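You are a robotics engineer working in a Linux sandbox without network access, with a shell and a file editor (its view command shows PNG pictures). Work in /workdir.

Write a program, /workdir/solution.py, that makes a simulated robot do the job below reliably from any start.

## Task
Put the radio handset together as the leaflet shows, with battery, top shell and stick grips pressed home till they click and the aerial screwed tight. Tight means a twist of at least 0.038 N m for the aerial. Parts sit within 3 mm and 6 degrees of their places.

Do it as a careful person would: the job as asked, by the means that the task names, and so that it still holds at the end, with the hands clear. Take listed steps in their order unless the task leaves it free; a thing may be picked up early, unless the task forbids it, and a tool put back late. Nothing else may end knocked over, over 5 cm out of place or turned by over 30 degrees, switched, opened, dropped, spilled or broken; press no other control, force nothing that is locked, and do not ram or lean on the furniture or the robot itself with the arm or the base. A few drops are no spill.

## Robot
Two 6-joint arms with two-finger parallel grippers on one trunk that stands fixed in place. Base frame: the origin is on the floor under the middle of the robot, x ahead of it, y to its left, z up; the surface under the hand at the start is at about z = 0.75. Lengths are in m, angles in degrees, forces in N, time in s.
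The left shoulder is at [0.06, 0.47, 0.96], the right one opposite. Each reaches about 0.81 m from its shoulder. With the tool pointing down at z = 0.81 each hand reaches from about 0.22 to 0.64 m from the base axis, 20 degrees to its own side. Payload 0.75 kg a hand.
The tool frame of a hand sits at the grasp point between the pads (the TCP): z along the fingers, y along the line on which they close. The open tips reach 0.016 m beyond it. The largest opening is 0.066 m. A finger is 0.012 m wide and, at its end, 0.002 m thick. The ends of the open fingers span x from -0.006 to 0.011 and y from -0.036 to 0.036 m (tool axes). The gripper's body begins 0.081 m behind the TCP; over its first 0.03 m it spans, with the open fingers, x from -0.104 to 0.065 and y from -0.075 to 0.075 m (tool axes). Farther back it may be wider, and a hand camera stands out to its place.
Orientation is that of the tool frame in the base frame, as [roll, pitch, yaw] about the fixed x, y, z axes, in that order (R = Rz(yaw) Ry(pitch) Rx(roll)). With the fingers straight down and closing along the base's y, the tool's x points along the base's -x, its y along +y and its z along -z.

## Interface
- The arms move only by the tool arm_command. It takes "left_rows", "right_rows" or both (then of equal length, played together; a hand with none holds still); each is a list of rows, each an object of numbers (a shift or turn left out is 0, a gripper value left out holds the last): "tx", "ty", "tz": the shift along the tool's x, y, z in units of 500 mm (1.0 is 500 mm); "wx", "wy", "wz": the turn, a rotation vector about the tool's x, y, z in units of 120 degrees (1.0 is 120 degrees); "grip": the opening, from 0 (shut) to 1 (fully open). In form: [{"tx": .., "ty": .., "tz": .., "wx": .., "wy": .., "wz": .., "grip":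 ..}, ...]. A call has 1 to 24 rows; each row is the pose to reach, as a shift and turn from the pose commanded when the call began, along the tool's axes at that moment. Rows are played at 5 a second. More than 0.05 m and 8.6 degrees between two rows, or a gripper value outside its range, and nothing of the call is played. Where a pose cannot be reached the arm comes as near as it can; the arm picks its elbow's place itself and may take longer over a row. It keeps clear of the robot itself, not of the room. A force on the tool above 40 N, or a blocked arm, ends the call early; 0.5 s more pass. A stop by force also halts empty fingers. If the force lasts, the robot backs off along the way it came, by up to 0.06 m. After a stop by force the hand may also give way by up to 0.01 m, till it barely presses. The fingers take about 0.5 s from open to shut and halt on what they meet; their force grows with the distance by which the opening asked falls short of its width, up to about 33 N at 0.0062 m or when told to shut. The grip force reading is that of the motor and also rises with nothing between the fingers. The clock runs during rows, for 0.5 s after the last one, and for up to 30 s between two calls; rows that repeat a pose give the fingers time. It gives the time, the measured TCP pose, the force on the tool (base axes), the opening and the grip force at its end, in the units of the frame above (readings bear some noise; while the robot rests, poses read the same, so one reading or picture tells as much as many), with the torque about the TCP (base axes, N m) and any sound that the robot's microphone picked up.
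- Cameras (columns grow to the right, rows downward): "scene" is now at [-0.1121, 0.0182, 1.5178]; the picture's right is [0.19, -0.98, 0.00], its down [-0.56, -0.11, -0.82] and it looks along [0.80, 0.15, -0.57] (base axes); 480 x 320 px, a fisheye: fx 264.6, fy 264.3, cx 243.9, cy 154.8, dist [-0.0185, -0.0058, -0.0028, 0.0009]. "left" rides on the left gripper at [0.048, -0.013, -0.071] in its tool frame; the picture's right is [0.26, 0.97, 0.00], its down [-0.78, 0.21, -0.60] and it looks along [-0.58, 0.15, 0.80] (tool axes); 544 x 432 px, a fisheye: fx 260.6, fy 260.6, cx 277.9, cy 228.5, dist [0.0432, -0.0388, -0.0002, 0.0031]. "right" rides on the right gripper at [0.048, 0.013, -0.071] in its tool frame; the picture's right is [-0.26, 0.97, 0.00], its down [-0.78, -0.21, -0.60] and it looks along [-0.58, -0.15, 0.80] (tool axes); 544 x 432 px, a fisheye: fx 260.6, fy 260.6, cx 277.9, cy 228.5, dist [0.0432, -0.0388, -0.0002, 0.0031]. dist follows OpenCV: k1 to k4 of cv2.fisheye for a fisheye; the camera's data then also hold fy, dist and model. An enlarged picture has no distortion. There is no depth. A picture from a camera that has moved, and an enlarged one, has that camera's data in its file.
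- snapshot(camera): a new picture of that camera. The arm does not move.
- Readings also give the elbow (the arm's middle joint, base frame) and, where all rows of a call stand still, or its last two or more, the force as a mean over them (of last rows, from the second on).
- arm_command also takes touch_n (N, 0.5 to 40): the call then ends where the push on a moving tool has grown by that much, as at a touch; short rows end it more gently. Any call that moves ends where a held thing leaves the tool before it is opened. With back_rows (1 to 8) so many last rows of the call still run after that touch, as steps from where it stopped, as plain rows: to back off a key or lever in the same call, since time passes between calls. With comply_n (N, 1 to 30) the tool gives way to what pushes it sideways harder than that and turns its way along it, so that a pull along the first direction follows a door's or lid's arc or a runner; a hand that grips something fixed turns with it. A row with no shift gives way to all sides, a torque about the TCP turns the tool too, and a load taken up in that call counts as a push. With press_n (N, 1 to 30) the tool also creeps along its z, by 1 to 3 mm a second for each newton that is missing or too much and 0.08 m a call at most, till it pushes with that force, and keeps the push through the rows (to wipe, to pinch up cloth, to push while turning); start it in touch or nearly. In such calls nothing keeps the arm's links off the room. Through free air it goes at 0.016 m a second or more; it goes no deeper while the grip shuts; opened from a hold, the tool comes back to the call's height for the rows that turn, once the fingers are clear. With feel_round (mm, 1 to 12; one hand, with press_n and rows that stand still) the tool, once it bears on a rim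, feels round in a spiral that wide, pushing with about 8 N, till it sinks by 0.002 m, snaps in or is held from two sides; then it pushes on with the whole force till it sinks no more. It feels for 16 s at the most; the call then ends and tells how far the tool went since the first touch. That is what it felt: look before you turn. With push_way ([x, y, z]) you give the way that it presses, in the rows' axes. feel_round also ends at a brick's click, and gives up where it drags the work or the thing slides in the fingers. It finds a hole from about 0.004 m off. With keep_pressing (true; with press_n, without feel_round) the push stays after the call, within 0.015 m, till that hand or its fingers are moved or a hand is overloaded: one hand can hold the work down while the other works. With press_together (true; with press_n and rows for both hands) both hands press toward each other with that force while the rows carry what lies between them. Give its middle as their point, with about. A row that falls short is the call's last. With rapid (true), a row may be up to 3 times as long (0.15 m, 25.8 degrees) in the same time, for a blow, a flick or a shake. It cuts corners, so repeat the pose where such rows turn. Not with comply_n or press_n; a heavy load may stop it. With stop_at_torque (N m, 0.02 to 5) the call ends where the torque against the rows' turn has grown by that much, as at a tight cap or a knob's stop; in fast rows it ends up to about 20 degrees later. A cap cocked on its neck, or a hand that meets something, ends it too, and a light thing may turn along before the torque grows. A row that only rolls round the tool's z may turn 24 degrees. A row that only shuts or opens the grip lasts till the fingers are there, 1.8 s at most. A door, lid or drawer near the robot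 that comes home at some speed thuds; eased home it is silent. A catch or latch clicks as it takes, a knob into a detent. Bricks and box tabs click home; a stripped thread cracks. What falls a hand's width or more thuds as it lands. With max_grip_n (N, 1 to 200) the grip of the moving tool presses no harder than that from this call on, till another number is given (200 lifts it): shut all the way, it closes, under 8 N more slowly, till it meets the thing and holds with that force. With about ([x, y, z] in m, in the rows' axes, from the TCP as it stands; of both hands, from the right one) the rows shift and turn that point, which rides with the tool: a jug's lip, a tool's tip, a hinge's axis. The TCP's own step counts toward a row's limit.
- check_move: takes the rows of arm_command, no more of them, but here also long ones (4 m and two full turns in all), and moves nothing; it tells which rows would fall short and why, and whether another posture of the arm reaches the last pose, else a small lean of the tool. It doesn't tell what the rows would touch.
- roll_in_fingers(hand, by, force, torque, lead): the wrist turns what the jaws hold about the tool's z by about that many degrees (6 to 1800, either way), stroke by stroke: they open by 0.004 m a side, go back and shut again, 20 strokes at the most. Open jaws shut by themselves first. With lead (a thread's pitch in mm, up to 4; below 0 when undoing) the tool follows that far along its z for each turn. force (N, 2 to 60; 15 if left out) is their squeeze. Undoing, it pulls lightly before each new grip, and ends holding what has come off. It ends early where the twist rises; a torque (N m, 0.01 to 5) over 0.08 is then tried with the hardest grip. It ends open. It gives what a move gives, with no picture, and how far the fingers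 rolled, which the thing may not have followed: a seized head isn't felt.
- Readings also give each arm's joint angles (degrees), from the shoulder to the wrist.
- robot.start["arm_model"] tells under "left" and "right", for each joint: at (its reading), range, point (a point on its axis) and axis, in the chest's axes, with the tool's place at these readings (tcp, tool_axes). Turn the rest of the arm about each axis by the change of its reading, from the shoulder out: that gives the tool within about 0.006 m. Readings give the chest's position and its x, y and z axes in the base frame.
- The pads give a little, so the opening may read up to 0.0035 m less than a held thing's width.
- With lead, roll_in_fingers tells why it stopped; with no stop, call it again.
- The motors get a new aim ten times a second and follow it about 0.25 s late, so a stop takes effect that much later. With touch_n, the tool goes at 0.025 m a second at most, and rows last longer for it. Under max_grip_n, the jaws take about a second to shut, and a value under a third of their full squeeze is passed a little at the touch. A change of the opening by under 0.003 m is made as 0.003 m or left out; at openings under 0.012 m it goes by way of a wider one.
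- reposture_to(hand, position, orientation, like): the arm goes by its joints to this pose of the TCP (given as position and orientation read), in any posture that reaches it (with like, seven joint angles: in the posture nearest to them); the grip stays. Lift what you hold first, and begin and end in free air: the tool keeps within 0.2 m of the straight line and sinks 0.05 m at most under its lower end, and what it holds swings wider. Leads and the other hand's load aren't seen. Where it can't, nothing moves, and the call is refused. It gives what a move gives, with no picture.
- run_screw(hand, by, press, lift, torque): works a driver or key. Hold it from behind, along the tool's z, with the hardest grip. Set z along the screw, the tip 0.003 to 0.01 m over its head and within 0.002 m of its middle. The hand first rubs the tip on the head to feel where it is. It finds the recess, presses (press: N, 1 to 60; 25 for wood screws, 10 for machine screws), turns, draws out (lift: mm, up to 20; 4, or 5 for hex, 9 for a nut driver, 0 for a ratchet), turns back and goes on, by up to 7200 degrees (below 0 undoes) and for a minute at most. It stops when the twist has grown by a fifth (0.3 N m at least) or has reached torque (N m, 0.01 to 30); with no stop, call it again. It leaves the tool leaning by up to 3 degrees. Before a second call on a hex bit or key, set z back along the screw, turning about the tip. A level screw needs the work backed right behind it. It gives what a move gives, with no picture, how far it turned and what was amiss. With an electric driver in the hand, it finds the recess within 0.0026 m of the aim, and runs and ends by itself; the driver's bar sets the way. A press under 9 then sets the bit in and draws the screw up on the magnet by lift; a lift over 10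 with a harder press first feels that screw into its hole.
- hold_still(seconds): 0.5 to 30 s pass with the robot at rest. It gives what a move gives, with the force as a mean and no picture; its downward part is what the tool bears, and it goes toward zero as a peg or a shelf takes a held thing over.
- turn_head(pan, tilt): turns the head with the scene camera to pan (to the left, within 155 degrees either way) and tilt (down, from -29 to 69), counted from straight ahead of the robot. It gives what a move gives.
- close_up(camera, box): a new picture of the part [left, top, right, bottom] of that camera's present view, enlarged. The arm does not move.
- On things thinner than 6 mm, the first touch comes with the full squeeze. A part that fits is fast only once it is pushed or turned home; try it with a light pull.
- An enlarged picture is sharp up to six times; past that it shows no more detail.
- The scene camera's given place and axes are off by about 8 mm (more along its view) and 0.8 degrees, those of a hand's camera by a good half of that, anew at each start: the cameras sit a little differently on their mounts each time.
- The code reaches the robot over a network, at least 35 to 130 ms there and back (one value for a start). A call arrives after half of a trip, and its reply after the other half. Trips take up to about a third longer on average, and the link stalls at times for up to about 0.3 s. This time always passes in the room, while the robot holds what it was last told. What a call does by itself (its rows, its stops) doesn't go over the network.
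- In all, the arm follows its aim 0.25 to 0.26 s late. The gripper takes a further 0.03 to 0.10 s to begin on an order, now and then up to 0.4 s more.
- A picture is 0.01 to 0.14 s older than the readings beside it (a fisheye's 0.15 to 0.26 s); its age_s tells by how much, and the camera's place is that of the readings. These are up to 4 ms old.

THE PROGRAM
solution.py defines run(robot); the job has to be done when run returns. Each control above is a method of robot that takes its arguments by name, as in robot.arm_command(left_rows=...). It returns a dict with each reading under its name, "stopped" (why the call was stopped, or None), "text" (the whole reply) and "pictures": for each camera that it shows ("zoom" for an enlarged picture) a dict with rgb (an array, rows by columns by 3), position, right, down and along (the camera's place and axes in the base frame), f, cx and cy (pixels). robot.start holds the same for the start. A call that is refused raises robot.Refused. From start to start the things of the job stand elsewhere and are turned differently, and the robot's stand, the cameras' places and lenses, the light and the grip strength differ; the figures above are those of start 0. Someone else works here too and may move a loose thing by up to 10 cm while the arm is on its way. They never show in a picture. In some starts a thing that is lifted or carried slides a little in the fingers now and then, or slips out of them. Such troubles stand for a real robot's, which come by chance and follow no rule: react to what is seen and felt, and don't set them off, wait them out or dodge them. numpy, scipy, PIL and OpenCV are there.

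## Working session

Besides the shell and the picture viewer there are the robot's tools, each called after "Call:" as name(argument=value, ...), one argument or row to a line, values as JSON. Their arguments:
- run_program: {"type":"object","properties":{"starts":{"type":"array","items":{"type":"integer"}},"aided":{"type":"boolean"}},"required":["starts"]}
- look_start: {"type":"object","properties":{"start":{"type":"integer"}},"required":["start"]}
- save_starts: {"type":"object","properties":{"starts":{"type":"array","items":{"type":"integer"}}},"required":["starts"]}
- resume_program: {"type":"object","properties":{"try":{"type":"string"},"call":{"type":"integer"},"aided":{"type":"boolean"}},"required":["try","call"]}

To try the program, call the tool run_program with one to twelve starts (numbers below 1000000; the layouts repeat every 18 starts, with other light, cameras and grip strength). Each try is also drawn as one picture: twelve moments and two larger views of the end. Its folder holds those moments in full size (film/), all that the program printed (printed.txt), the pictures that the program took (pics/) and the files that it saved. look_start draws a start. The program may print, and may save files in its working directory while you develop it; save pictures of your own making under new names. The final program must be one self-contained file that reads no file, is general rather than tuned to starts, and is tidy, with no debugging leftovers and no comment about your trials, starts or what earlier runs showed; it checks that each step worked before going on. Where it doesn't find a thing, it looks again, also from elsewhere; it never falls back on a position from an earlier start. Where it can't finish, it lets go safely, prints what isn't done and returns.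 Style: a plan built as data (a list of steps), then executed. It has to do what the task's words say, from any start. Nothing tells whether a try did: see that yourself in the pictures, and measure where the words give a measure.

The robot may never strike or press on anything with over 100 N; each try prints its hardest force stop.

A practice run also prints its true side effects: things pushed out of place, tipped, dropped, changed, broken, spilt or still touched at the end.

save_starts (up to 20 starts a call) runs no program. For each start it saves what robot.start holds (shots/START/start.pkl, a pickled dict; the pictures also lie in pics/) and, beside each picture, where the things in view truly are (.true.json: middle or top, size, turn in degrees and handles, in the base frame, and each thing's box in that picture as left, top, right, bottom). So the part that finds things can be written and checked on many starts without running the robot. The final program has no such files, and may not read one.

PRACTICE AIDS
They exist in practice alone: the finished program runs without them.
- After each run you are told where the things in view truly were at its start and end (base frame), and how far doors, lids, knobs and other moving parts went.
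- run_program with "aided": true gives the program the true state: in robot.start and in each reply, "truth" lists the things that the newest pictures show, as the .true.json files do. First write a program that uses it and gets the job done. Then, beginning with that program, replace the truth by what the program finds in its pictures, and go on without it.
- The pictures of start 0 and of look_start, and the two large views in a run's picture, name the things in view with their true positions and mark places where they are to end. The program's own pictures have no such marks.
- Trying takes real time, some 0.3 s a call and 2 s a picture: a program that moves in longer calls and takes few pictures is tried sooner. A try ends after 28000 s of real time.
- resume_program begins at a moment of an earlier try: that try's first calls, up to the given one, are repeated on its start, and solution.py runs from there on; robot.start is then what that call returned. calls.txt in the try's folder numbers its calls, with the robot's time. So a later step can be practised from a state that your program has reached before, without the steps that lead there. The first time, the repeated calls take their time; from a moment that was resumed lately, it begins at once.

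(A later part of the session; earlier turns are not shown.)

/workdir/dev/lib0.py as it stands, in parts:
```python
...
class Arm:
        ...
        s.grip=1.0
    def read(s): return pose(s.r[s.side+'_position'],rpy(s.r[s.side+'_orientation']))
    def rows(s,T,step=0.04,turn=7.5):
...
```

View /workdir/m.png

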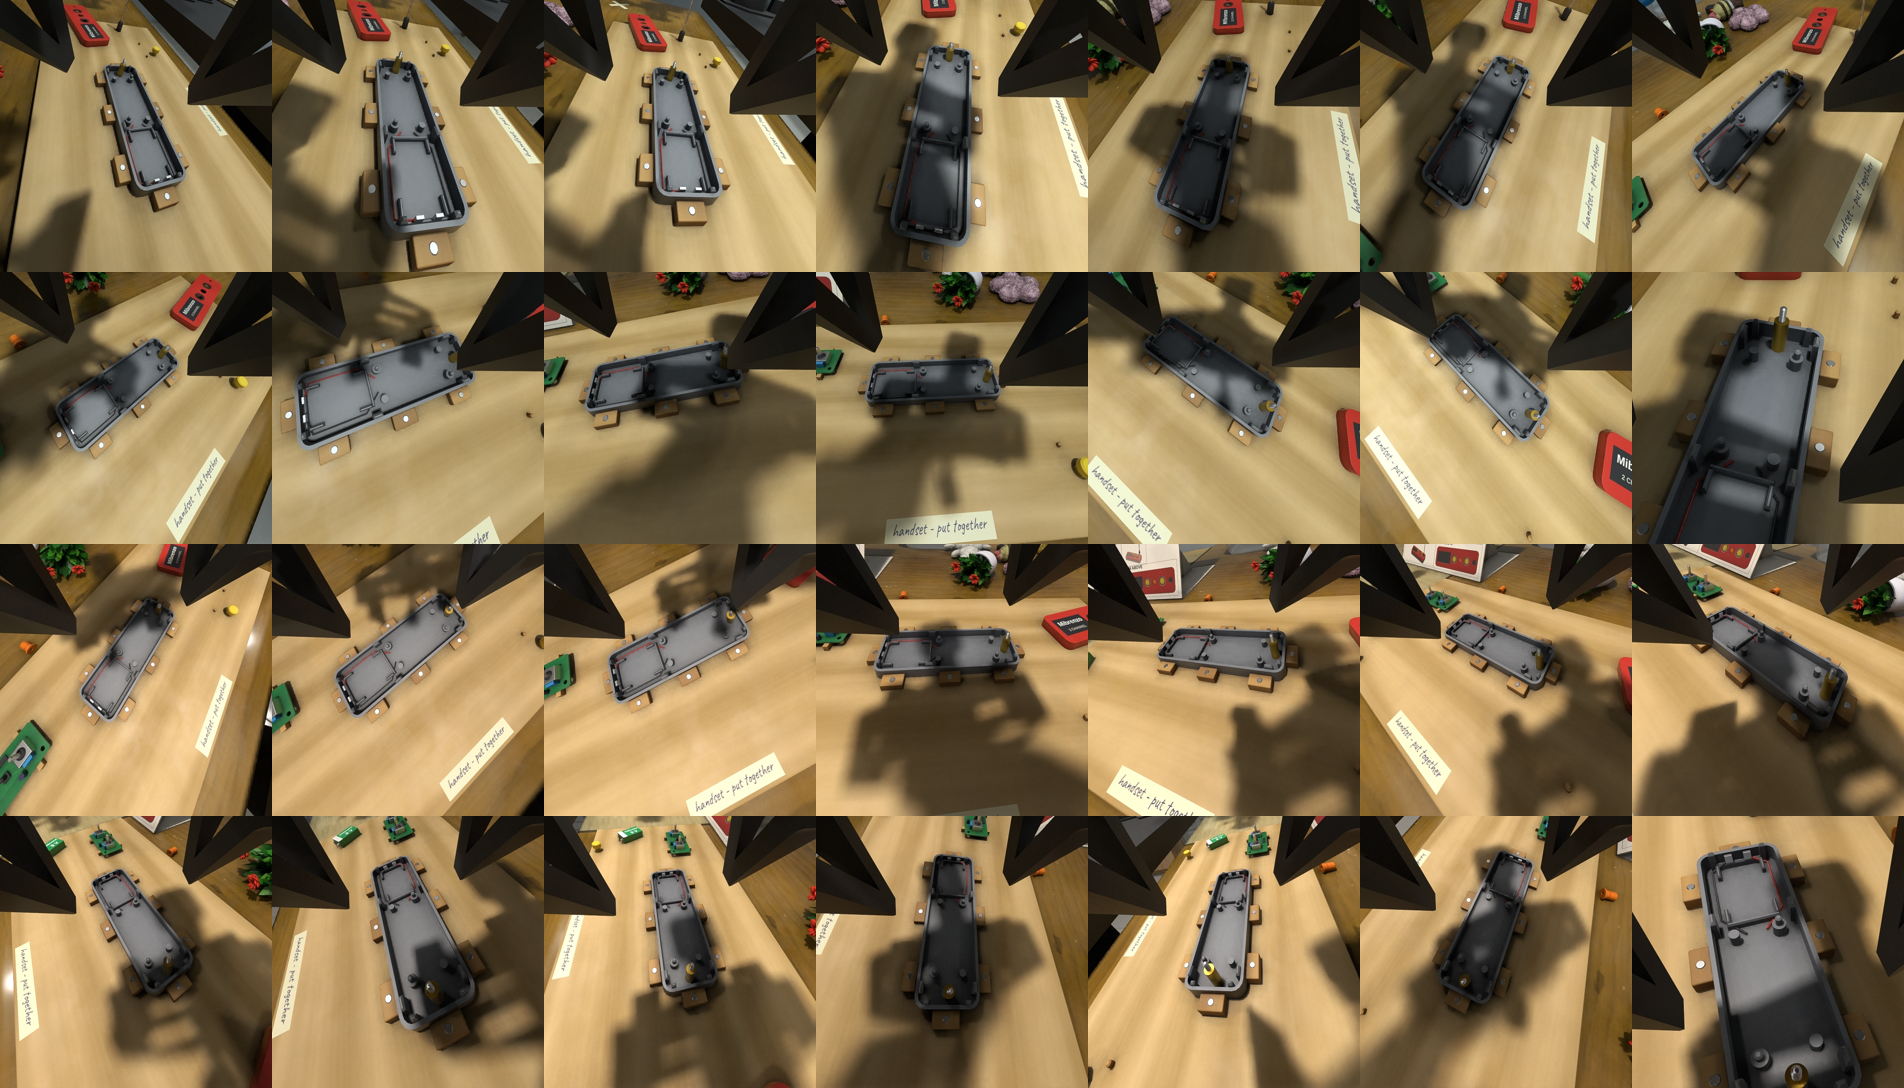

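```bash
cd /workdir; cat > dev/geo.py <<'E'
import math
import cv2
import numpy as np
from scipy.spatial import ConvexHull
from scipy.spatial.transform import Rotation

MM = 0.001


# ---------------------------------------------------------------- poses

def pose(p=(0, 0, 0), R=None):
    T = np.eye(4)
    T[:3, 3] = p
    if R is not None:
        T[:3, :3] = R
    return T


def rpy(roll=0.0, pitch=0.0, yaw=0.0):
    return Rotation.from_euler("xyz", [roll, pitch, yaw], degrees=True).as_matrix()


def turn(vector):
    return Rotation.from_rotvec(vector).as_matrix()


def turn_of(R):
    return Rotation.from_matrix(R[:3, :3]).as_rotvec()


def inv(T):
    return pose(-T[:3, :3].T @ T[:3, 3], T[:3, :3].T)


def carry(T, points):
    return np.asarray(points) @ T[:3, :3].T + T[:3, 3]


def step(twist):
    return pose(twist[:3], turn(twist[3:]))


def gap(A, B):
    """The shift and turn that lead from pose A to pose B, in A's axes."""
    D = inv(A) @ B
    return np.r_[D[:3, 3], turn_of(D)]


def unit(v):
    v = np.asarray(v, float)
    return v / np.maximum(np.linalg.norm(v, axis=-1, keepdims=True), 1e-12)


def shifted(T, offset):
    return pose(T[:3, 3] + offset, T[:3, :3])


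DOWN = rpy(180, 0, 180)


# ---------------------------------------------------------------- shapes

def outline(width, length, radius=0.0, centre=(0, 0), pieces=4):
    """Corners of a rectangle with rounded corners, counter-clockwise."""
    points = []
    for k, (sx, sy) in enumerate(((1, 1), (-1, 1), (-1, -1), (1, -1))):
        for a in np.radians(90 * k + np.linspace(0, 90, pieces + 1 if radius else 1)):
            points.append((sx * (width / 2 - radius) + radius * math.cos(a), sy * (length / 2 - radius) + radius * math.sin(a)))
    return np.array(points) + centre


def circle(radius, centre=(0, 0), pieces=24):
    a = np.linspace(0, 2 * np.pi, pieces, endpoint=False)
    return np.c_[np.cos(a), np.sin(a)] * radius + centre


def level(points, z):
    return np.c_[points, np.full(len(points), z)]


class Shape:
    """The edges that a camera can find on a thing, and the convex solids that hide edges. Built in mm."""

    def __init__(self, spacing=1.5):
        self.spacing = spacing
        self.points, self.tangents = np.zeros((0, 3)), np.zeros((0, 3))
        self.cones, self.solids, self.corners = [], [], []

    def line(self, a, b):
        a, b = np.array(a, float), np.array(b, float)
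        n = max(1, int(np.linalg.norm(b - a) / self.spacing + 0.47))
        along = (np.arange(n)[:, None] + 0.5) / n
        self.points = np.r_[self.points, (a + along * (b - a)) * MM]
        self.tangents = np.r_[self.tangents, np.tile(unit(b - a), (n, 1))]

    def path(self, corners):
        for a, b in zip(corners[:-1], corners[1:]):
            self.line(a, b)

    def loop(self, corners, z):
        self.path(level(np.r_[corners, corners[:1]], z))

    def ring(self, radius, z, centre=(0, 0)):
        rim = circle(1.0, pieces=max(10, int(2 * np.pi * radius / self.spacing + 0.47)))
        self.points = np.r_[self.points, level(rim * radius + centre, z) * MM]
        self.tangents = np.r_[self.tangents, level(rim[:, ::-1] * (-1, 1), 0)]

    def solid(self, corners):
        corners = np.array(corners, float) * MM
        self.corners.append(corners)
        self.solids.append(np.unique(ConvexHull(corners).equations.round(6), axis=0))

    def prism(self, corners, bottom, top, foot=True):
        self.solid(np.r_[level(corners, bottom), level(corners, top)])
        self.loop(corners, top)
        if foot:
            self.loop(corners, bottom)
        if len(corners) == 4:
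            for x, y in corners:
                self.line((x, y, bottom), (x, y, top))

    def turned(self, profile, centre=(0, 0)):
        """A round body from its (radius, height) corners."""
        for r, z in profile:
            self.ring(r, z, centre)
        for (r0, z0), (r1, z1) in zip(profile[:-1], profile[1:]):
            if z1 - z0 > 0.2:
                self.solid(np.r_[level(circle(r0, centre, 12), z0), level(circle(r1, centre, 12), z1)])
                self.cones.append((np.array(centre) * MM, r0 * MM, z0 * MM, r1 * MM, z1 * MM))

    def edges(self, eye):
        """Edge points and tangents, with the outlines of the round bodies as seen from eye."""
        points, tangents = [self.points], [self.tangents]
        for centre, r0, z0, r1, z1 in self.cones:
            out = eye[:2] - centre
            cosine = (r0 + (r1 - r0) * (eye[2] - z0) / (z1 - z0)) / max(np.linalg.norm(out), 1e-9)
            n = int((z1 - z0) / MM / self.spacing + 0.47)
            if abs(cosine) < 0.98 and n:
                for a in math.atan2(out[1], out[0]) + np.array([1, -1]) * math.acos(cosine):
                    side = np.array([math.cos(a), math.sin(a)])
                    low, high = np.r_[centre + r0 * side, z0], np.r_[centre + r1 * side, z1]
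                    points.append(low + (np.arange(n)[:, None] + 0.5) / n * (high - low))
                    tangents.append(np.tile(unit(high - low), (n, 1)))
        return np.concatenate(points), np.concatenate(tangents)

    def hides(self, eye, points, margin=-0.1 * MM):
        """Which points lie behind one of the solids, grown by margin."""
        hidden = np.zeros(len(points), bool)
        for planes in self.solids:
            start = planes[:, :3] @ eye + planes[:, 3] - margin
            slope = (points - eye) @ planes[:, :3].T
            at = -start / np.where(np.abs(slope) < 1e-12, 1e-12, slope)
            enter = np.where(slope < 0, at, 0).max(1)
            leave = np.where(slope >= 0, at, 1).min(1)
            hidden |= (enter < leave) & (enter < 1)
        return hidden


# ---------------------------------------------------------------- pictures

class Shot:
    """An enlarged picture with the pose of its camera (x right, y down, z along the view)."""

    def __init__(self, picture, T=None):
        self.rgb = picture["rgb"]
        self.smooth = cv2.GaussianBlur(self.rgb.astype(np.float32), (0, 0), 0.9)
        self.f, self.centre = picture["f"], np.array([picture["cx"], picture["cy"]])
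        self.T = camera_pose(picture) if T is None else T
        self.size = np.array(self.rgb.shape[1::-1])

    def project(self, points):
        local = carry(inv(self.T), points)
        return self.f * local[..., :2] / np.maximum(local[..., 2:], 1e-4) + self.centre

    def ray(self, pixel):
        pixel = np.asarray(pixel, float)
        local = np.concatenate([(pixel - self.centre) / self.f, np.ones_like(pixel[..., :1])], -1)
        return unit(local @ self.T[:3, :3].T)

    def on_level(self, pixel, z):
        ray = self.ray(pixel)
        return self.T[:3, 3] + ray * ((z - self.T[2, 3]) / ray[..., 2:])

    def inside(self, pixels, border=3):
        return ((pixels > border) & (pixels < self.size - 1 - border)).all(-1)

    def sample(self, pixels):
        grid = pixels.astype(np.float32)
        return cv2.remap(self.smooth, grid[..., 0], grid[..., 1], cv2.INTER_LINEAR, borderMode=cv2.BORDER_REPLICATE)

    def edges_across(self, pixels, normals, reach, keep=4):
        """Offsets along the normals (px) and strengths of the clearest edges near each pixel."""
        offsets = np.arange(-reach - 2, reach + 3)
        across = pixels[:, None] + offsets[None, :, None] * normals[:, None]
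        along = normals[:, None, ::-1] * (-1, 1)
        profile = sum(self.sample(across + k * along) for k in (-3, -1.5, 0, 1.5, 3)) / 5
        change = (profile[:, 2:] - profile[:, :-2]) / 2
        slope = np.sqrt((change ** 2).mean(-1) + 3 * change.var(-1))
        before, peak, after = slope[:, :-2], slope[:, 1:-1], slope[:, 2:]
        strength = np.where((peak > before) & (peak >= after), peak / (0.7 + 0.012 * profile[:, 2:-2].mean(-1)), 0)
        place = offsets[2:-2] + 0.5 * (before - after) / np.minimum(before - 2 * peak + after, -1e-6)
        best = np.argsort(-strength, 1)[:, :keep]
        return np.take_along_axis(place, best, 1), np.take_along_axis(strength, best, 1)


def camera_pose(picture):
    axes = np.array([picture["right"], picture["down"], picture["along"]], float).T
    return pose(picture["position"], Rotation.from_matrix(axes).as_matrix())


def seen_edges(shape, T, shot, screens=()):
    """The shape's edge points in view: their indices, points, pixels and normals in the picture."""
    eye = carry(inv(T), shot.T[:3, 3])
    points, tangents = shape.edges(eye)
    world = carry(T, points)
    pixels = shot.project(world)
    along = shot.project(carry(T, points + 1e-4 * tangents)) - pixels
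    depth = (world - shot.T[:3, 3]) @ shot.T[:3, 2]
    index = np.flatnonzero(shot.inside(pixels) & (depth > 0.02) & (np.linalg.norm(along, axis=1) * depth > 3e-5 * shot.f))
    index = index[~shape.hides(eye, points[index])]
    for other, place, margin in screens:
        index = index[~other.hides(carry(inv(place), shot.T[:3, 3]), carry(inv(place), world[index]), margin)]
    return index, points[index], pixels[index], unit(along[index])[:, ::-1] * (-1, 1)


def slopes(points, normals, T, shot):
    """How far each point moves along its normal (px) for a small shift and turn of the shape."""
    local = inv(shot.T) @ T
    at = carry(local, points)
    push = np.c_[normals, -(normals * at[:, :2]).sum(1) / at[:, 2]] * (shot.f / at[:, 2:]) @ local[:3, :3]
    return np.c_[push, np.cross(points, push)]


def nearest_edges(miss, strength, scale):
    """For each point, the offset of its likeliest edge and how much to trust it."""
    trust = np.clip(strength - 1, 0, 3) / 3 * np.exp(-0.5 * (miss / scale) ** 2)
    pick = trust.argmax(1)[:, None]
    return np.take_along_axis(miss, pick, 1)[:, 0], np.take_along_axis(trust, pick, 1)[:, 0]


def refine(shape, T, shots, screens=(), guess=None, stiffness=None, scales=(5, 2.5, 1.2, 0.8)):
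    """Lay the shape's edges on the pictures' edges. Returns the pose, the share of edges found and the information."""
    guess = T if guess is None else guess
    stiffness = np.diag([1e3] * 3 + [10.0] * 3) if stiffness is None else stiffness
    share, information = 0.0, np.zeros((6, 6))
    for scale in scales:
        found = []
        for shot in shots:
            _, points, pixels, normals = seen_edges(shape, T, shot, screens)
            if len(points):
                found.append((shot, points, pixels, normals) + shot.edges_across(pixels, normals, int(2.5 * scale + 2)))
        if sum(len(f[1]) for f in found) < 12:
            return T, 0.0, np.zeros((6, 6))
        for _ in range(5):
            information, pull, trusts = np.zeros((6, 6)), np.zeros(6), []
            for shot, points, pixels, normals, place, strength in found:
                moved = ((shot.project(carry(T, points)) - pixels) * normals).sum(1)
                miss, trust = nearest_edges(place - moved[:, None], strength, scale)
                J = slopes(points, normals, T, shot)
                weighted = J.T * trust / (2 * scale) ** 2
                information += weighted @ J
                pull += weighted @ miss
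                trusts.append(trust)
            T = T @ step(np.linalg.solve(information + stiffness, pull + stiffness @ gap(T, guess)))
        share = np.concatenate(trusts).mean()
    return T, share, information
E
cat > dev/dv.py <<'E'
import sys,json,pickle
sys.path.insert(0,'/workdir/dev')
from geo import *
from PIL import Image
np.set_printoptions(precision=4,suppress=True,linewidth=170)
def loadpic(path):
    d=json.load(open(path+'.json')); d['rgb']=np.array(Image.open(path+'.png').convert('RGB')); return d
def overlay(shape,T,shot,screens=(),k=2,img=None,col=None):
    if img is None: img=cv2.resize((255*(shot.rgb/255.)**0.7).astype(np.uint8),None,fx=k,fy=k,interpolation=cv2.INTER_CUBIC)
    _,pts,px,nr=seen_edges(shape,T,shot,screens)
    if not len(px): return img
    pl,st=shot.edges_across(px,nr,3); miss,tr=nearest_edges(pl,st,0.8)
    for p,n,t in zip(px,nr,tr):
        c=(p+0.5)*k-0.5; d=n[::-1]*(-1,1)*1.5
        cv2.line(img,tuple(((c-d)*16).astype(int)),tuple(((c+d)*16).astype(int)),col or ((0,255,0) if t>0.3 else (255,0,255)),1,cv2.LINE_AA,4)
    return img
def tile(ims,cols,out='/workdir/m.png',rot=True):
    h=max(i.shape[0] for i in ims); w=max(i.shape[1] for i in ims)
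    M=np.zeros((h*((len(ims)+cols-1)//cols),w*cols,3),np.uint8)
    for k,i in enumerate(ims): M[(k//cols)*h:(k//cols)*h+i.shape[0],(k%cols)*w:(k%cols)*w+i.shape[1]]=i[::-1,::-1] if rot else i
    Image.fromarray(M).save(out)
def ortho(shots,T,z,xr,yr,s=8,grid=10):
    # rows: x decreasing, columns: y decreasing
    xs=np.arange(xr[1],xr[0],-1/s); ys=np.arange(yr[1],yr[0],-1/s)
    P=np.stack([np.tile(xs[:,None],(1,len(ys))),np.tile(ys[None],(len(xs),1)),np.full((len(xs),len(ys)),z)],-1)*MM
    out=np.zeros(P.shape,np.float32)
    for sh in shots:
        px=sh.project(carry(T,P)); m=sh.inside(px,1); out[m]=sh.sample(px)[m]
    out=(255*(out/255)**0.7).astype(np.uint8)
    for x in range(-200,200,grid):
        if xr[0]<x<xr[1]:
            r=int(round((xr[1]-x)*s)); out[r,::6]=(0,255,255); cv2.putText(out,str(x),(0,r),0,0.4,(255,255,0))
        if yr[0]<x<yr[1]:
            c=int(round((yr[1]-x)*s)); out[::6,c]=(0,255,255); cv2.putText(out,str(x),(c,10),0,0.4,(255,255,0))
    return out
def pnp(shot,obj,px,T0):
    from scipy.optimize import least_squares
    f=lambda x:(shot.project(carry(T0@step(x),np.array(obj)*MM))-px).ravel()
    r=least_squares(f,np.zeros(6)); return T0@step(r.x),np.abs(r.fun).max()
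def triang(shots,pxs,Ts):
    A=np.zeros((3,3)); b=np.zeros(3)
    for sh,p,T in zip(shots,pxs,Ts):
        d=T[:3,:3].T@sh.ray(p); o=carry(inv(T),sh.T[:3,3]); M=np.eye(3)-np.outer(d,d); A+=M; b+=M@o
    return np.linalg.solve(A,b)/MM
E
cat > dev/t1.py <<'E'
from dv import *
P='/workdir/runs/006_start0/pics/'
A=[Shot(loadpic(P+n+'_zoom')) for n in ('004','005','006')]
B=[Shot(loadpic(P+n+'_zoom')) for n in ('021','022','023')]
s=Shape(1.5); s.loop(outline(54,160,9),14); s.loop(outline(49.2,155.2,6.6),14)
T0=pose([0.365,0.1,0.764])
fl=lambda p:543-np.array(p,float)
# rough corners of the rim, clicked in the pictures turned by 180 degrees
TA,e=pnp(A[0],[[27,80,14],[27,-80,14],[-27,-80,14],[-27,80,14]],fl([[99,124],[419,187],[414,310],[68,225]]),T0); print(e,gap(T0,TA))
TB,e=pnp(B[0],[[27,80,14],[27,-80,14],[-27,-80,14],[-27,80,14]],fl([[76,103],[378,160],[424,274],[19,175]]),T0); print(e,gap(T0,TB))
TA,sh,_=refine(s,TA,A[:1]); TA,sh,_=refine(s,TA,A); print(sh,gap(T0,TA))
TB,sh,_=refine(s,TB,B[:1]); TB,sh,_=refine(s,TB,B); print(sh,gap(T0,TB))
pickle.dump((TA,TB),open('ab.pkl','wb'))
tile([overlay(s,TA,x,k=1) for x in A]+[overlay(s,TB,x,k=1) for x in B],3)
tile([ortho(A,TA,14,(-45,45),(-98,98)),ortho(B,TB,14,(-45,45),(-98,98))],1,'/workdir/m2.png',False)
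E
cd dev; python3 t1.py
```

```text
1.4431587536283246 [ 0.0003 -0.003   0.0045 -0.0057 -0.0682  0.0251]
5.313169041799256 [ 0.0003  0.0086  0.0013 -0.0024  0.0401  0.0467]
0.7577992944439772 [-0.0014 -0.0018  0.0044 -0.0386  0.0452  0.0103]
0.7489179947162202 [-0.      0.0085  0.001  -0.0096  0.0396  0.0307]
```

View /workdir/m2.png

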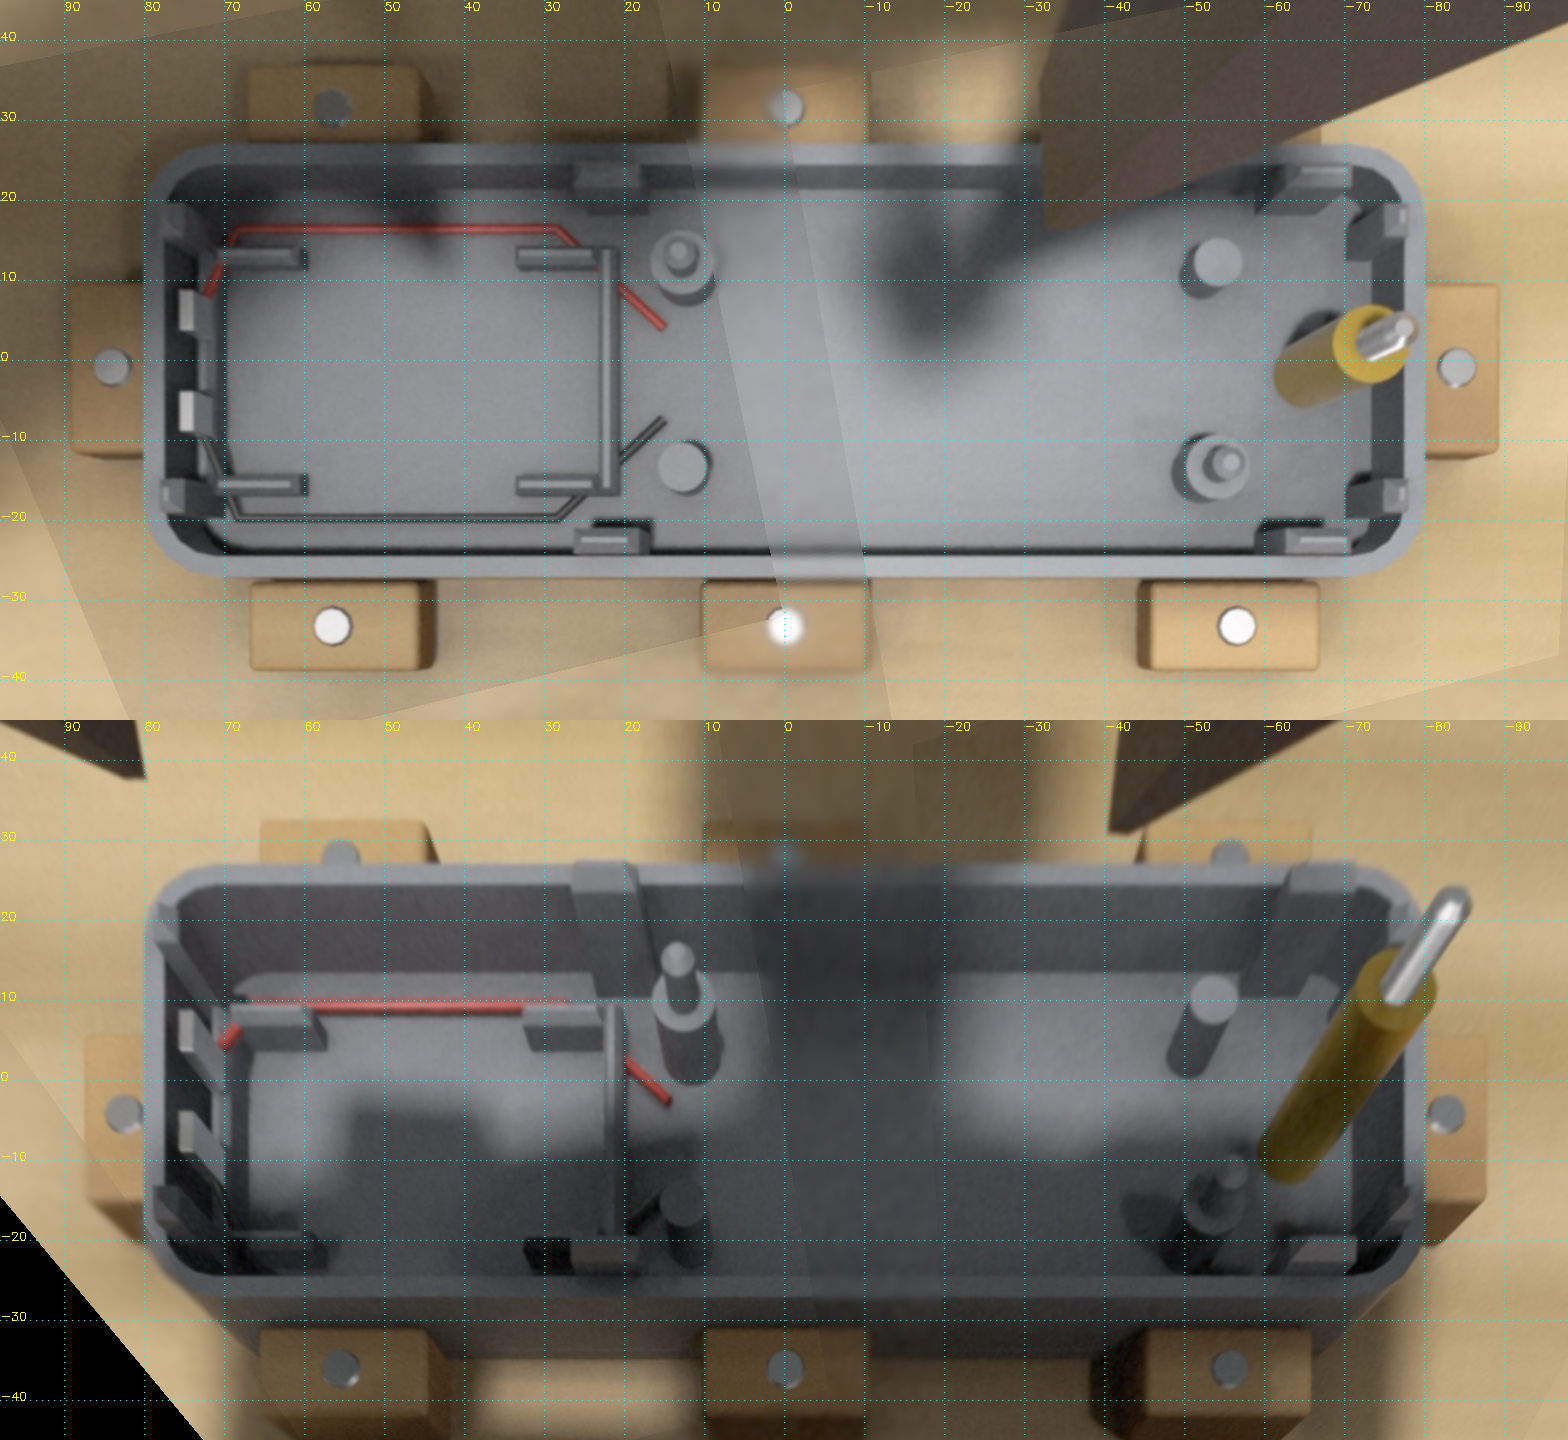

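```bash
cd /workdir/dev; cat > t2.py <<'E'
from dv import *
P='/workdir/runs/006_start0/pics/'
A=Shot(loadpic(P+'004_zoom')); B=Shot(loadpic(P+'021_zoom'))
TA,TB=pickle.load(open('ab.pkl','rb'))
def o(p,off): return np.array([45-(p[1]-off)/8,98-p[0]/8,14])*MM
F={'screw':((332,626),(341,1369)),'screwm':((786,626),(785,1369)),'screw2':((1237,626),(1230,1369)),'se+':((112,367),(124,1113)),'se-':((1457,367),(1447,1114)),
'pin1':((678,250),(677,958)),'boss1':((682,262),(683,999)),'post':((1218,261),(1214,999)),'post2':((682,467),(683,1203)),'pin2':((1231,462),(1235,1168)),
'brass':((1372,343),(1397,990)),'stud':((1404,327),(1455,900)),'contact':((187,311),(187,1031)),'rib':((300,258),(320,1010)),'endrib':((607,250),(610,1008)),'clip':((1322,177),(1323,866)),
'floor':((900,189),(896,973)),'blockc':((251,669),(261,1414)),'blockc2':((1319,669),(1311,1414)),'wire':((665,329),(669,1102)),'eclip':((1403,220),(1410,930))}
for k,(a,b) in F.items():
    print(k,triang([A,B],[A.project(carry(TA,o(a,0))),B.project(carry(TB,o(b,720)))],[TA,TB]).round(1))
E
python3 t2.py
```

```text
screw [-33.2  58.1   8.9]
screwm [-33.3  -0.1   8.9]
screw2 [-33.3 -58.1   8.9]
se+ [-0.1 86.2  9.2]
se- [ -0.  -86.3   9.1]
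pin1 [13.3 13.1 15.9]
boss1 [12.9 13.  11.1]
post [ 13.1 -55.1  11. ]
post2 [-13.1  13.   10.9]
pin2 [-13.  -55.1  16.6]
brass [ -0.  -69.2  25.3]
stud [  0.1 -69.2  34.5]
contact [ 6.1 74.6 14. ]
rib [14.3 61.8  8.3]
endrib [15.4 23.1  7.5]
clip [ 21.6 -65.2  18.6]
floor [ 24.6 -15.1   2.9]
blockc [-38.8  68.8   8.4]
blockc2 [-38.8 -68.9   8.4]
wire [ 5.8 15.9  4.1]
eclip [ 17.  -76.9  15.6]
```

```bash
cd /workdir/dev; cat >> geo.py <<'E'


def edge_maps(shot, shrink):
    """Edge strength of the shrunken picture for eight directions."""
    small = cv2.resize(shot.smooth, None, fx=1 / shrink, fy=1 / shrink, interpolation=cv2.INTER_AREA)
    gx, gy = (cv2.Sobel(small, cv2.CV_32F, dx, 1 - dx) / 8 for dx in (1, 0))
    floor = 1.0 + 0.03 * cv2.blur(small.mean(-1), (3, 3))
    maps = []
    for a in np.arange(8) * np.pi / 8:
        across, along = (np.sqrt((g ** 2).mean(-1) + 3 * g.var(-1)) for g in (gx * math.cos(a) + gy * math.sin(a), gy * math.cos(a) - gx * math.sin(a)))
        strength = np.clip((across - 1.5 * along) / floor - 0.3, 0, 1).astype(np.float32)
        maps.append(cv2.GaussianBlur(strength, (0, 0), 0.8) - 0.6 * cv2.GaussianBlur(strength, (0, 0), 4))
    return maps


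def candidates(shape, T, shot, screens, reach, rolls=(0,), ranges=(1,), keep=3):
    """Poses within reach (m) across the line of sight at which the shape's edges fall on edges of the picture."""
    eye = shot.T[:3, 3]
    _, points, pixels, _ = seen_edges(shape, T, shot, screens)
    if len(points) < 12:
        return []
    middle = carry(T, points.mean(0))
    sight, distance = unit(middle - eye), np.linalg.norm(middle - eye)
    shrink = int(np.clip(np.ptp(pixels, axis=0).max() / 110, 1, 4))
    r = int(min(reach * shot.f / distance, 200) / shrink) + 1
    maps = [np.pad(m, r + 1) for m in edge_maps(shot, shrink)]
    peaks = []
    for roll in rolls:
        for factor in ranges:
            trial = pose(eye + (middle - eye) * factor, turn(sight * math.radians(roll))) @ pose(-middle) @ T
            _, points, pixels, normals = seen_edges(shape, trial, shot, screens)
            every = max(1, len(points) // 250)
            cells = np.round((pixels[::every] + 0.5) / shrink - 0.5).astype(int)
            bins = np.round(np.arctan2(normals[::every, 1], normals[::every, 0]) * 8 / np.pi).astype(int) % 8
            score = np.zeros((2 * r + 1, 2 * r + 1), np.float32)
            for (u, v), b in zip(cells, bins):
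                score += maps[b][v + 1:v + 2 * r + 2, u + 1:u + 2 * r + 2]
            score /= max(len(cells), 12)
            tops = np.argwhere((score == cv2.dilate(score, np.ones((5, 5)))) & (score > max(0.7 * score.max(), 0)))
            peaks += [(score[v, u], trial, (np.array([u, v]) - r) * shrink) for v, u in tops]
    poses = []
    for _, trial, shift in sorted(peaks, key=lambda p: -p[0]):
        at = carry(trial, carry(inv(T), middle))
        moved = shifted(trial, eye + shot.ray(shot.project(at) + shift) * np.linalg.norm(at - eye) - at)
        if all(np.linalg.norm(gap(moved, other) * (1, 1, 1, 0.03, 0.03, 0.03)) > 0.0015 for other in poses):
            poses.append(moved)
        if len(poses) == keep:
            break
    return poses


def locate(shape, T, shots, screens=(), reach=0.01, rolls=(0,), ranges=(1,), stiffness=None, keep=3):
    """The best fit of the shape within reach of pose T: pose, share of edges found, information."""
    starts = [T] + candidates(shape, T, shots[0], screens, reach, rolls, ranges, keep)
    fits = [refine(shape, start, shots, screens, T, stiffness, (4, 2, 1.2)) for start in starts]
    return refine(shape, max(fits, key=lambda f: f[1])[0], shots, screens, T, stiffness, (1.5, 0.8, 0.8))
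E
cat > models.py <<'E'
from geo import *
SH=dict(h=14.5,rc=10,t=2.4,fz=3,bz=8.5,bx=33.3,by=58,bl=22,bw=11,ey=86.3,sr=2.3,sz=9.3,px=13,py1=13,py2=-55,bossr=4,bossz=11.3,pinr=2,pinz=16.5,postr=3,ay=-69,br=4.5,brz=25.6,str=2,stz=35,
 ribi=13.4,ribo=15.6,ribz=7.5,ry1=61.5,ry2=34,eri=24.3,ero=22,clx=21.5,clz=18,cl1=22,cl2=-66,cll=9)
def shell(p):
    s=Shape(2.0)
    out=outline(54,160,p['rc']); inn=outline(54-2*p['t'],160-2*p['t'],p['rc']-p['t'])
    for k in range(len(out)):
        q=np.array([out[k-1],out[k],inn[k],inn[k-1]]); s.solid(np.r_[level(q,0),level(q,p['h'])])
    s.solid(np.r_[level(inn,0),level(inn,p['fz'])])
    s.loop(out,p['h']); s.loop(inn,p['h']); s.loop(inn,p['fz']); s.loop(out,0)
    for c,w,l in [((x*p['bx'],y*p['by']),p['bw'],p['bl']) for x in (1,-1) for y in (1,0,-1)]+[((0,y*p['ey']),p['bl'],p['bw']) for y in (1,-1)]:
        s.prism(outline(w,l,0,c),0,p['bz']); s.ring(p['sr'],p['sz'],c)
    for x,y in ((1,p['py1']),(-1,p['py2'])):
        s.turned([(p['bossr'],p['fz']),(p['bossr'],p['bossz']),(p['pinr'],p['bossz']),(p['pinr'],p['pinz']-0.7)],(x*p['px'],y))
        s.turned([(p['postr'],p['fz']),(p['postr'],p['bossz'])],(-x*p['px'],y))
    s.turned([(p['br'],p['fz']),(p['br'],p['brz']),(p['str'],p['brz']),(p['str'],p['stz']-0.7)],(0,p['ay']))
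    for x in (1,-1):
        for a,b in ((p['ry1'],72),(p['eri'],p['ry2'])):
            s.prism(outline(p['ribo']-p['ribi'],b-a,0,(x*(p['ribo']+p['ribi'])/2,(a+b)/2)),p['fz'],p['ribz'])
        for y in (p['cl1'],p['cl2']):
            w=27-p['t']-p['clx']
            s.prism(outline(w,p['cll'],0,(x*(p['clx']+w/2),y)),p['fz'],p['clz'])
    s.prism(outline(2*p['ribo'],p['eri']-p['ero'],0,(0,(p['eri']+p['ero'])/2)),p['fz'],p['ribz'])
    return s
def calibrate(build,p,groups,free=None,iters=4,scale=1.2,prior=0.5,verbose=True):
    """groups: list of [T, shots, screens]; fits the sizes p and each T"""
    free=free or list(p)
    for it in range(iters):
        s=build(p); ds=[build({**p,k:p[k]+1e-3}) for k in free]
        H=np.eye(len(free))/prior**2; g=np.zeros(len(free)); shares=[]
        for G in groups:
            G[0],sh,_=refine(s,G[0],G[1],G[2],scales=(2*scale,scale)); shares.append(sh); T=G[0]
            Js,rs,ws=[],[],[]
            for shot in G[1]:
                idx,pts,px,nr=seen_edges(s,T,shot,G[2])
                if not len(idx): continue
                pl,st=shot.edges_across(px,nr,int(2.5*scale+2)); miss,tr=nearest_edges(pl,st,scale)
                eye=carry(inv(T),shot.T[:3,3]); J=slopes(pts,nr,T,shot); cols=[]; n0=len(s.edges(eye)[0])
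                for d in ds:
                    q=d.edges(eye)[0]
                    cols.append(((q[idx]-pts)*J[:,:3]).sum(1)/1e-3 if len(q)==n0 else np.zeros(len(idx)))
                Js.append(np.c_[J,np.array(cols).T]); rs.append(miss); ws.append(tr)
            if not Js: continue
            J=np.concatenate(Js); r=np.concatenate(rs); w=np.concatenate(ws)
            A=(J.T*w)@J; b=(J.T*w)@r
            K=np.linalg.solve(A[:6,:6]+np.eye(6)*1e-3,np.c_[A[:6,6:],b[:6]])
            H+=A[6:,6:]-A[6:,:6]@K[:,:-1]; g+=b[6:]-A[6:,:6]@K[:,-1]
        d=np.linalg.solve(H,g)*1.5
        p={**p,**{k:p[k]+x for k,x in zip(free,d)}}
        if verbose: print('it',it,'share',np.mean(shares).round(3),'max step',np.abs(d).max().round(3))
    sd=np.sqrt(np.diag(np.linalg.inv(H)))
    if verbose: print(', '.join(f'{k}={p[k]:.2f}'+(f'(±{e:.2f})' if e>0.05 else '') for k,e in zip(free,sd)))
    return p
E
cat > t3.py <<'E'
from dv import *
from models import *
import time
d=pickle.load(open('/workdir/runs/009_start1/rec.pkl','rb'))
s=shell(SH); T0=pose([0.365,0,0.764]); out=[]
t=time.time()
for i,r in enumerate(d['rec']):
    shot=Shot(r['cam'])
    T,sh,inf=locate(s,T0,[shot],reach=0.03,rolls=(-4,-2,0,2,4),ranges=(0.96,1,1.04),keep=4)
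    out.append(T); g=gap(T0,T)
    if i%3==0: print(i,r['side'],r['tag'],round(sh,2),(g[:3]*1e3).round(1),np.degrees(g[3:]).round(2))
print(time.time()-t)
pickle.dump(out,open('poses009.pkl','wb'))
tile([overlay(s,out[i],Shot(d['rec'][i]['cam']),k=1) for i in (3,14,26,45,58,65)],3)
E
python3 t3.py
```

```text
0 left far 0.64 [-2.4 14.5 -1.7] [ 0.63  1.49 -1.66]
3 left far 0.64 [ 0.7 16.8 -2.7] [ 1.74  1.67 -1.14]
6 left far 0.66 [-0.5 17.  -2.7] [ 1.84  1.83 -1.08]
9 left far 0.67 [-6.6 10.6 -8.7] [ 1.01  1.48 -1.57]
12 left far 0.69 [ 1.1 19.  -6.9] [ 2.35  0.46 -0.29]
15 left far 0.67 [ 2.1 16.7 -6.3] [ 2.48  0.25 -0.01]
18 left far 0.65 [-1.5 13.7 -3.4] [ 2.3   0.71 -0.24]
21 left far 0.71 [ 0.4 12.6 -6.9] [ 2.53  0.3  -0.14]
24 left far 0.66 [-4.   6.5 -2.8] [ 1.9   0.77 -1.14]
27 left off 0.61 [-0.8 15.6 -3.4] [ 1.51  1.47 -0.85]
30 left back 0.54 [-0.6 15.7 -3.5] [ 1.53  1.68 -0.93]
33 left off 0.57 [-0.1 15.7 -3.1] [ 1.61  1.47 -0.88]
36 left back 0.54 [-0.7 15.8 -3.7] [ 1.54  1.61 -0.92]
39 right far 0.68 [ 2.3 12.1 -6.9] [ 1.07 -0.89  2.02]
42 right far 0.69 [ 1.3 11.9 -3.3] [ 1.5  -0.71  1.71]
45 right far 0.66 [-3.8  9.1 -9.9] [0.34 0.57 2.3 ]
48 right far 0.66 [-4.9  8.9 -5.1] [ 1.   -0.42  1.86]
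51 right far 0.61 [-6.8  6.6 -7.2] [ 0.31 -0.07  2.01]
54 right far 0.62 [-2.9  5.3 -2.9] [ 1.76 -1.52  0.86]
57 right far 0.68 [-5.1  4.6 -4.4] [ 1.19 -1.21  1.64]
60 right far 0.61 [-6.6  3.8 -4.4] [ 1.77 -1.07  1.81]
63 right far 0.64 [-5.9  0.  -7.3] [ 1.02 -0.19  2.26]
66 right off 0.63 [-8.2  2.  -6.2] [ 1.49 -0.26  1.95]
69 right back 0.62 [-8.3  2.5 -6. ] [ 1.48 -0.19  1.92]
72 right off 0.58 [-8.7  2.  -5.4] [ 1.47 -0.21  1.95]
75 right back 0.62 [-8.   2.3 -6.2] [ 1.49 -0.18  1.93]
39.64032459259033
```

View /workdir/m.png

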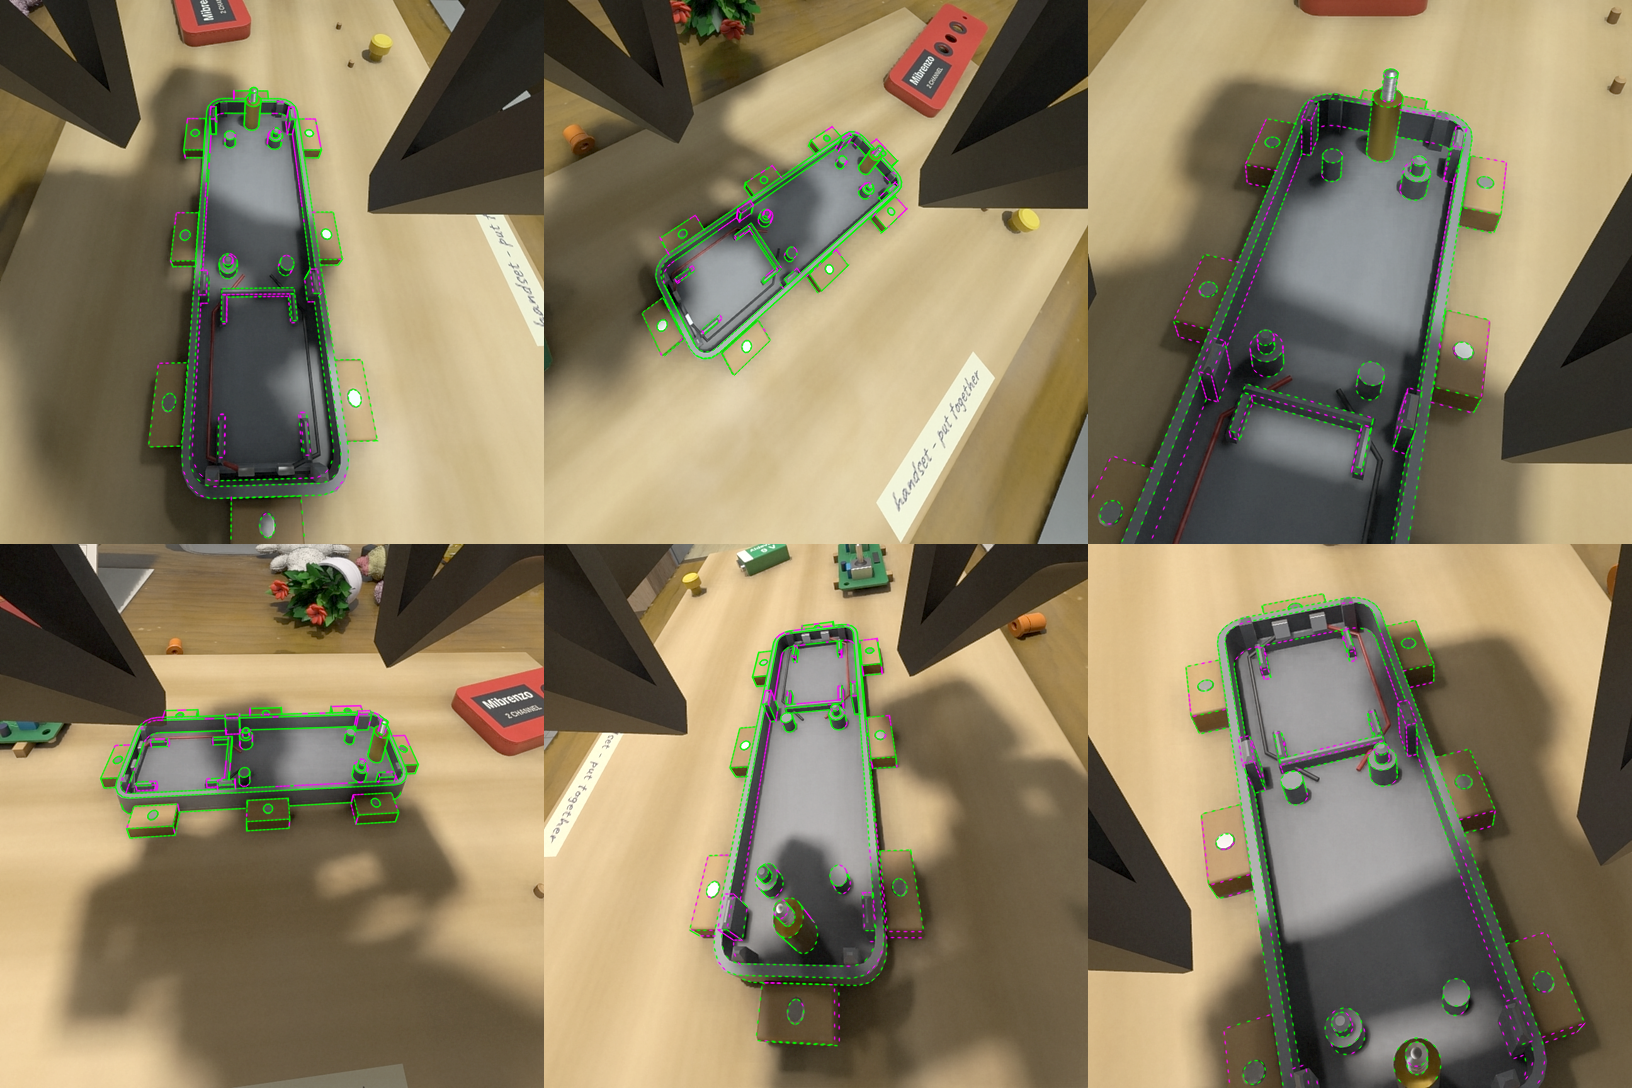

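```bash
cd /workdir/dev; cat > t4.py <<'E'
from dv import *
from models import *
d=pickle.load(open('/workdir/runs/009_start1/rec.pkl','rb'))
Ts=pickle.load(open('poses009.pkl','rb'))
P='/workdir/runs/006_start0/pics/'
A=[Shot(loadpic(P+n+'_zoom')) for n in ('005','006')]
B=[Shot(loadpic(P+n+'_zoom')) for n in ('022','023','024')]
TA,TB=pickle.load(open('ab.pkl','rb'))
G=[[T,[Shot(r['cam'])],()] for T,r in zip(Ts,d['rec'])]
H=[[TA,A,()],[TB,B,()]]
p=calibrate(shell,SH,G[::2]+H,iters=7)
p=calibrate(shell,p,G[26:39:3]+G[65::3]+H,iters=4,scale=1.0)
pickle.dump(p,open('SH.pkl','wb'))
s=shell(p)
out=[refine(s,g[0],g[1],scales=(2,1,0.8))[0] for g in G]
pickle.dump(out,open('poses009.pkl','wb'))
tile([overlay(s,H[0][0],x,k=1) for x in A]+[overlay(s,H[1][0],x,k=1) for x in B[:2]],4)
E
python3 t4.py
```

```text
it 0 share 0.697 max step 0.943
it 1 share 0.736 max step 0.935
it 2 share 0.749 max step 0.364
it 3 share 0.75 max step 0.237
it 4 share 0.75 max step 0.079
it 5 share 0.75 max step 0.027
it 6 share 0.75 max step 0.05
h=13.68, rc=9.16, t=2.57, fz=2.75, bz=8.37, bx=33.30, by=57.90, bl=21.65, bw=10.98, ey=86.29, sr=2.15, sz=8.96, px=12.98, py1=12.96, py2=-54.98, bossr=3.98, bossz=10.79, pinr=1.93, pinz=16.46, postr=2.96, ay=-68.96, br=4.42, brz=25.26, str=1.98, stz=34.46, ribi=13.60, ribo=15.43, ribz=6.74, ry1=62.87, ry2=34.15, eri=24.17, ero=21.81, clx=21.03, clz=16.02, cl1=21.95, cl2=-65.95, cll=8.11
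it 0 share 0.722 max step 0.122
it 1 share 0.726 max step 0.239
it 2 share 0.727 max step 0.044
it 3 share 0.727 max step 0.004
h=13.71, rc=9.08, t=2.57, fz=2.82, bz=8.45, bx=33.28, by=57.87, bl=21.67, bw=10.94, ey=86.20, sr=2.20, sz=9.04, px=12.98, py1=12.96, py2=-54.96, bossr=4.00, bossz=10.79, pinr=1.96, pinz=16.45(±0.05), postr=2.99, ay=-68.93, br=4.45, brz=25.27(±0.05), str=2.00, stz=34.53(±0.05), ribi=13.55, ribo=15.40, ribz=6.67, ry1=62.87(±0.05), ry2=33.74(±0.06), eri=24.23, ero=21.74, clx=21.01, clz=16.05, cl1=21.94, cl2=-65.93, cll=8.12
```

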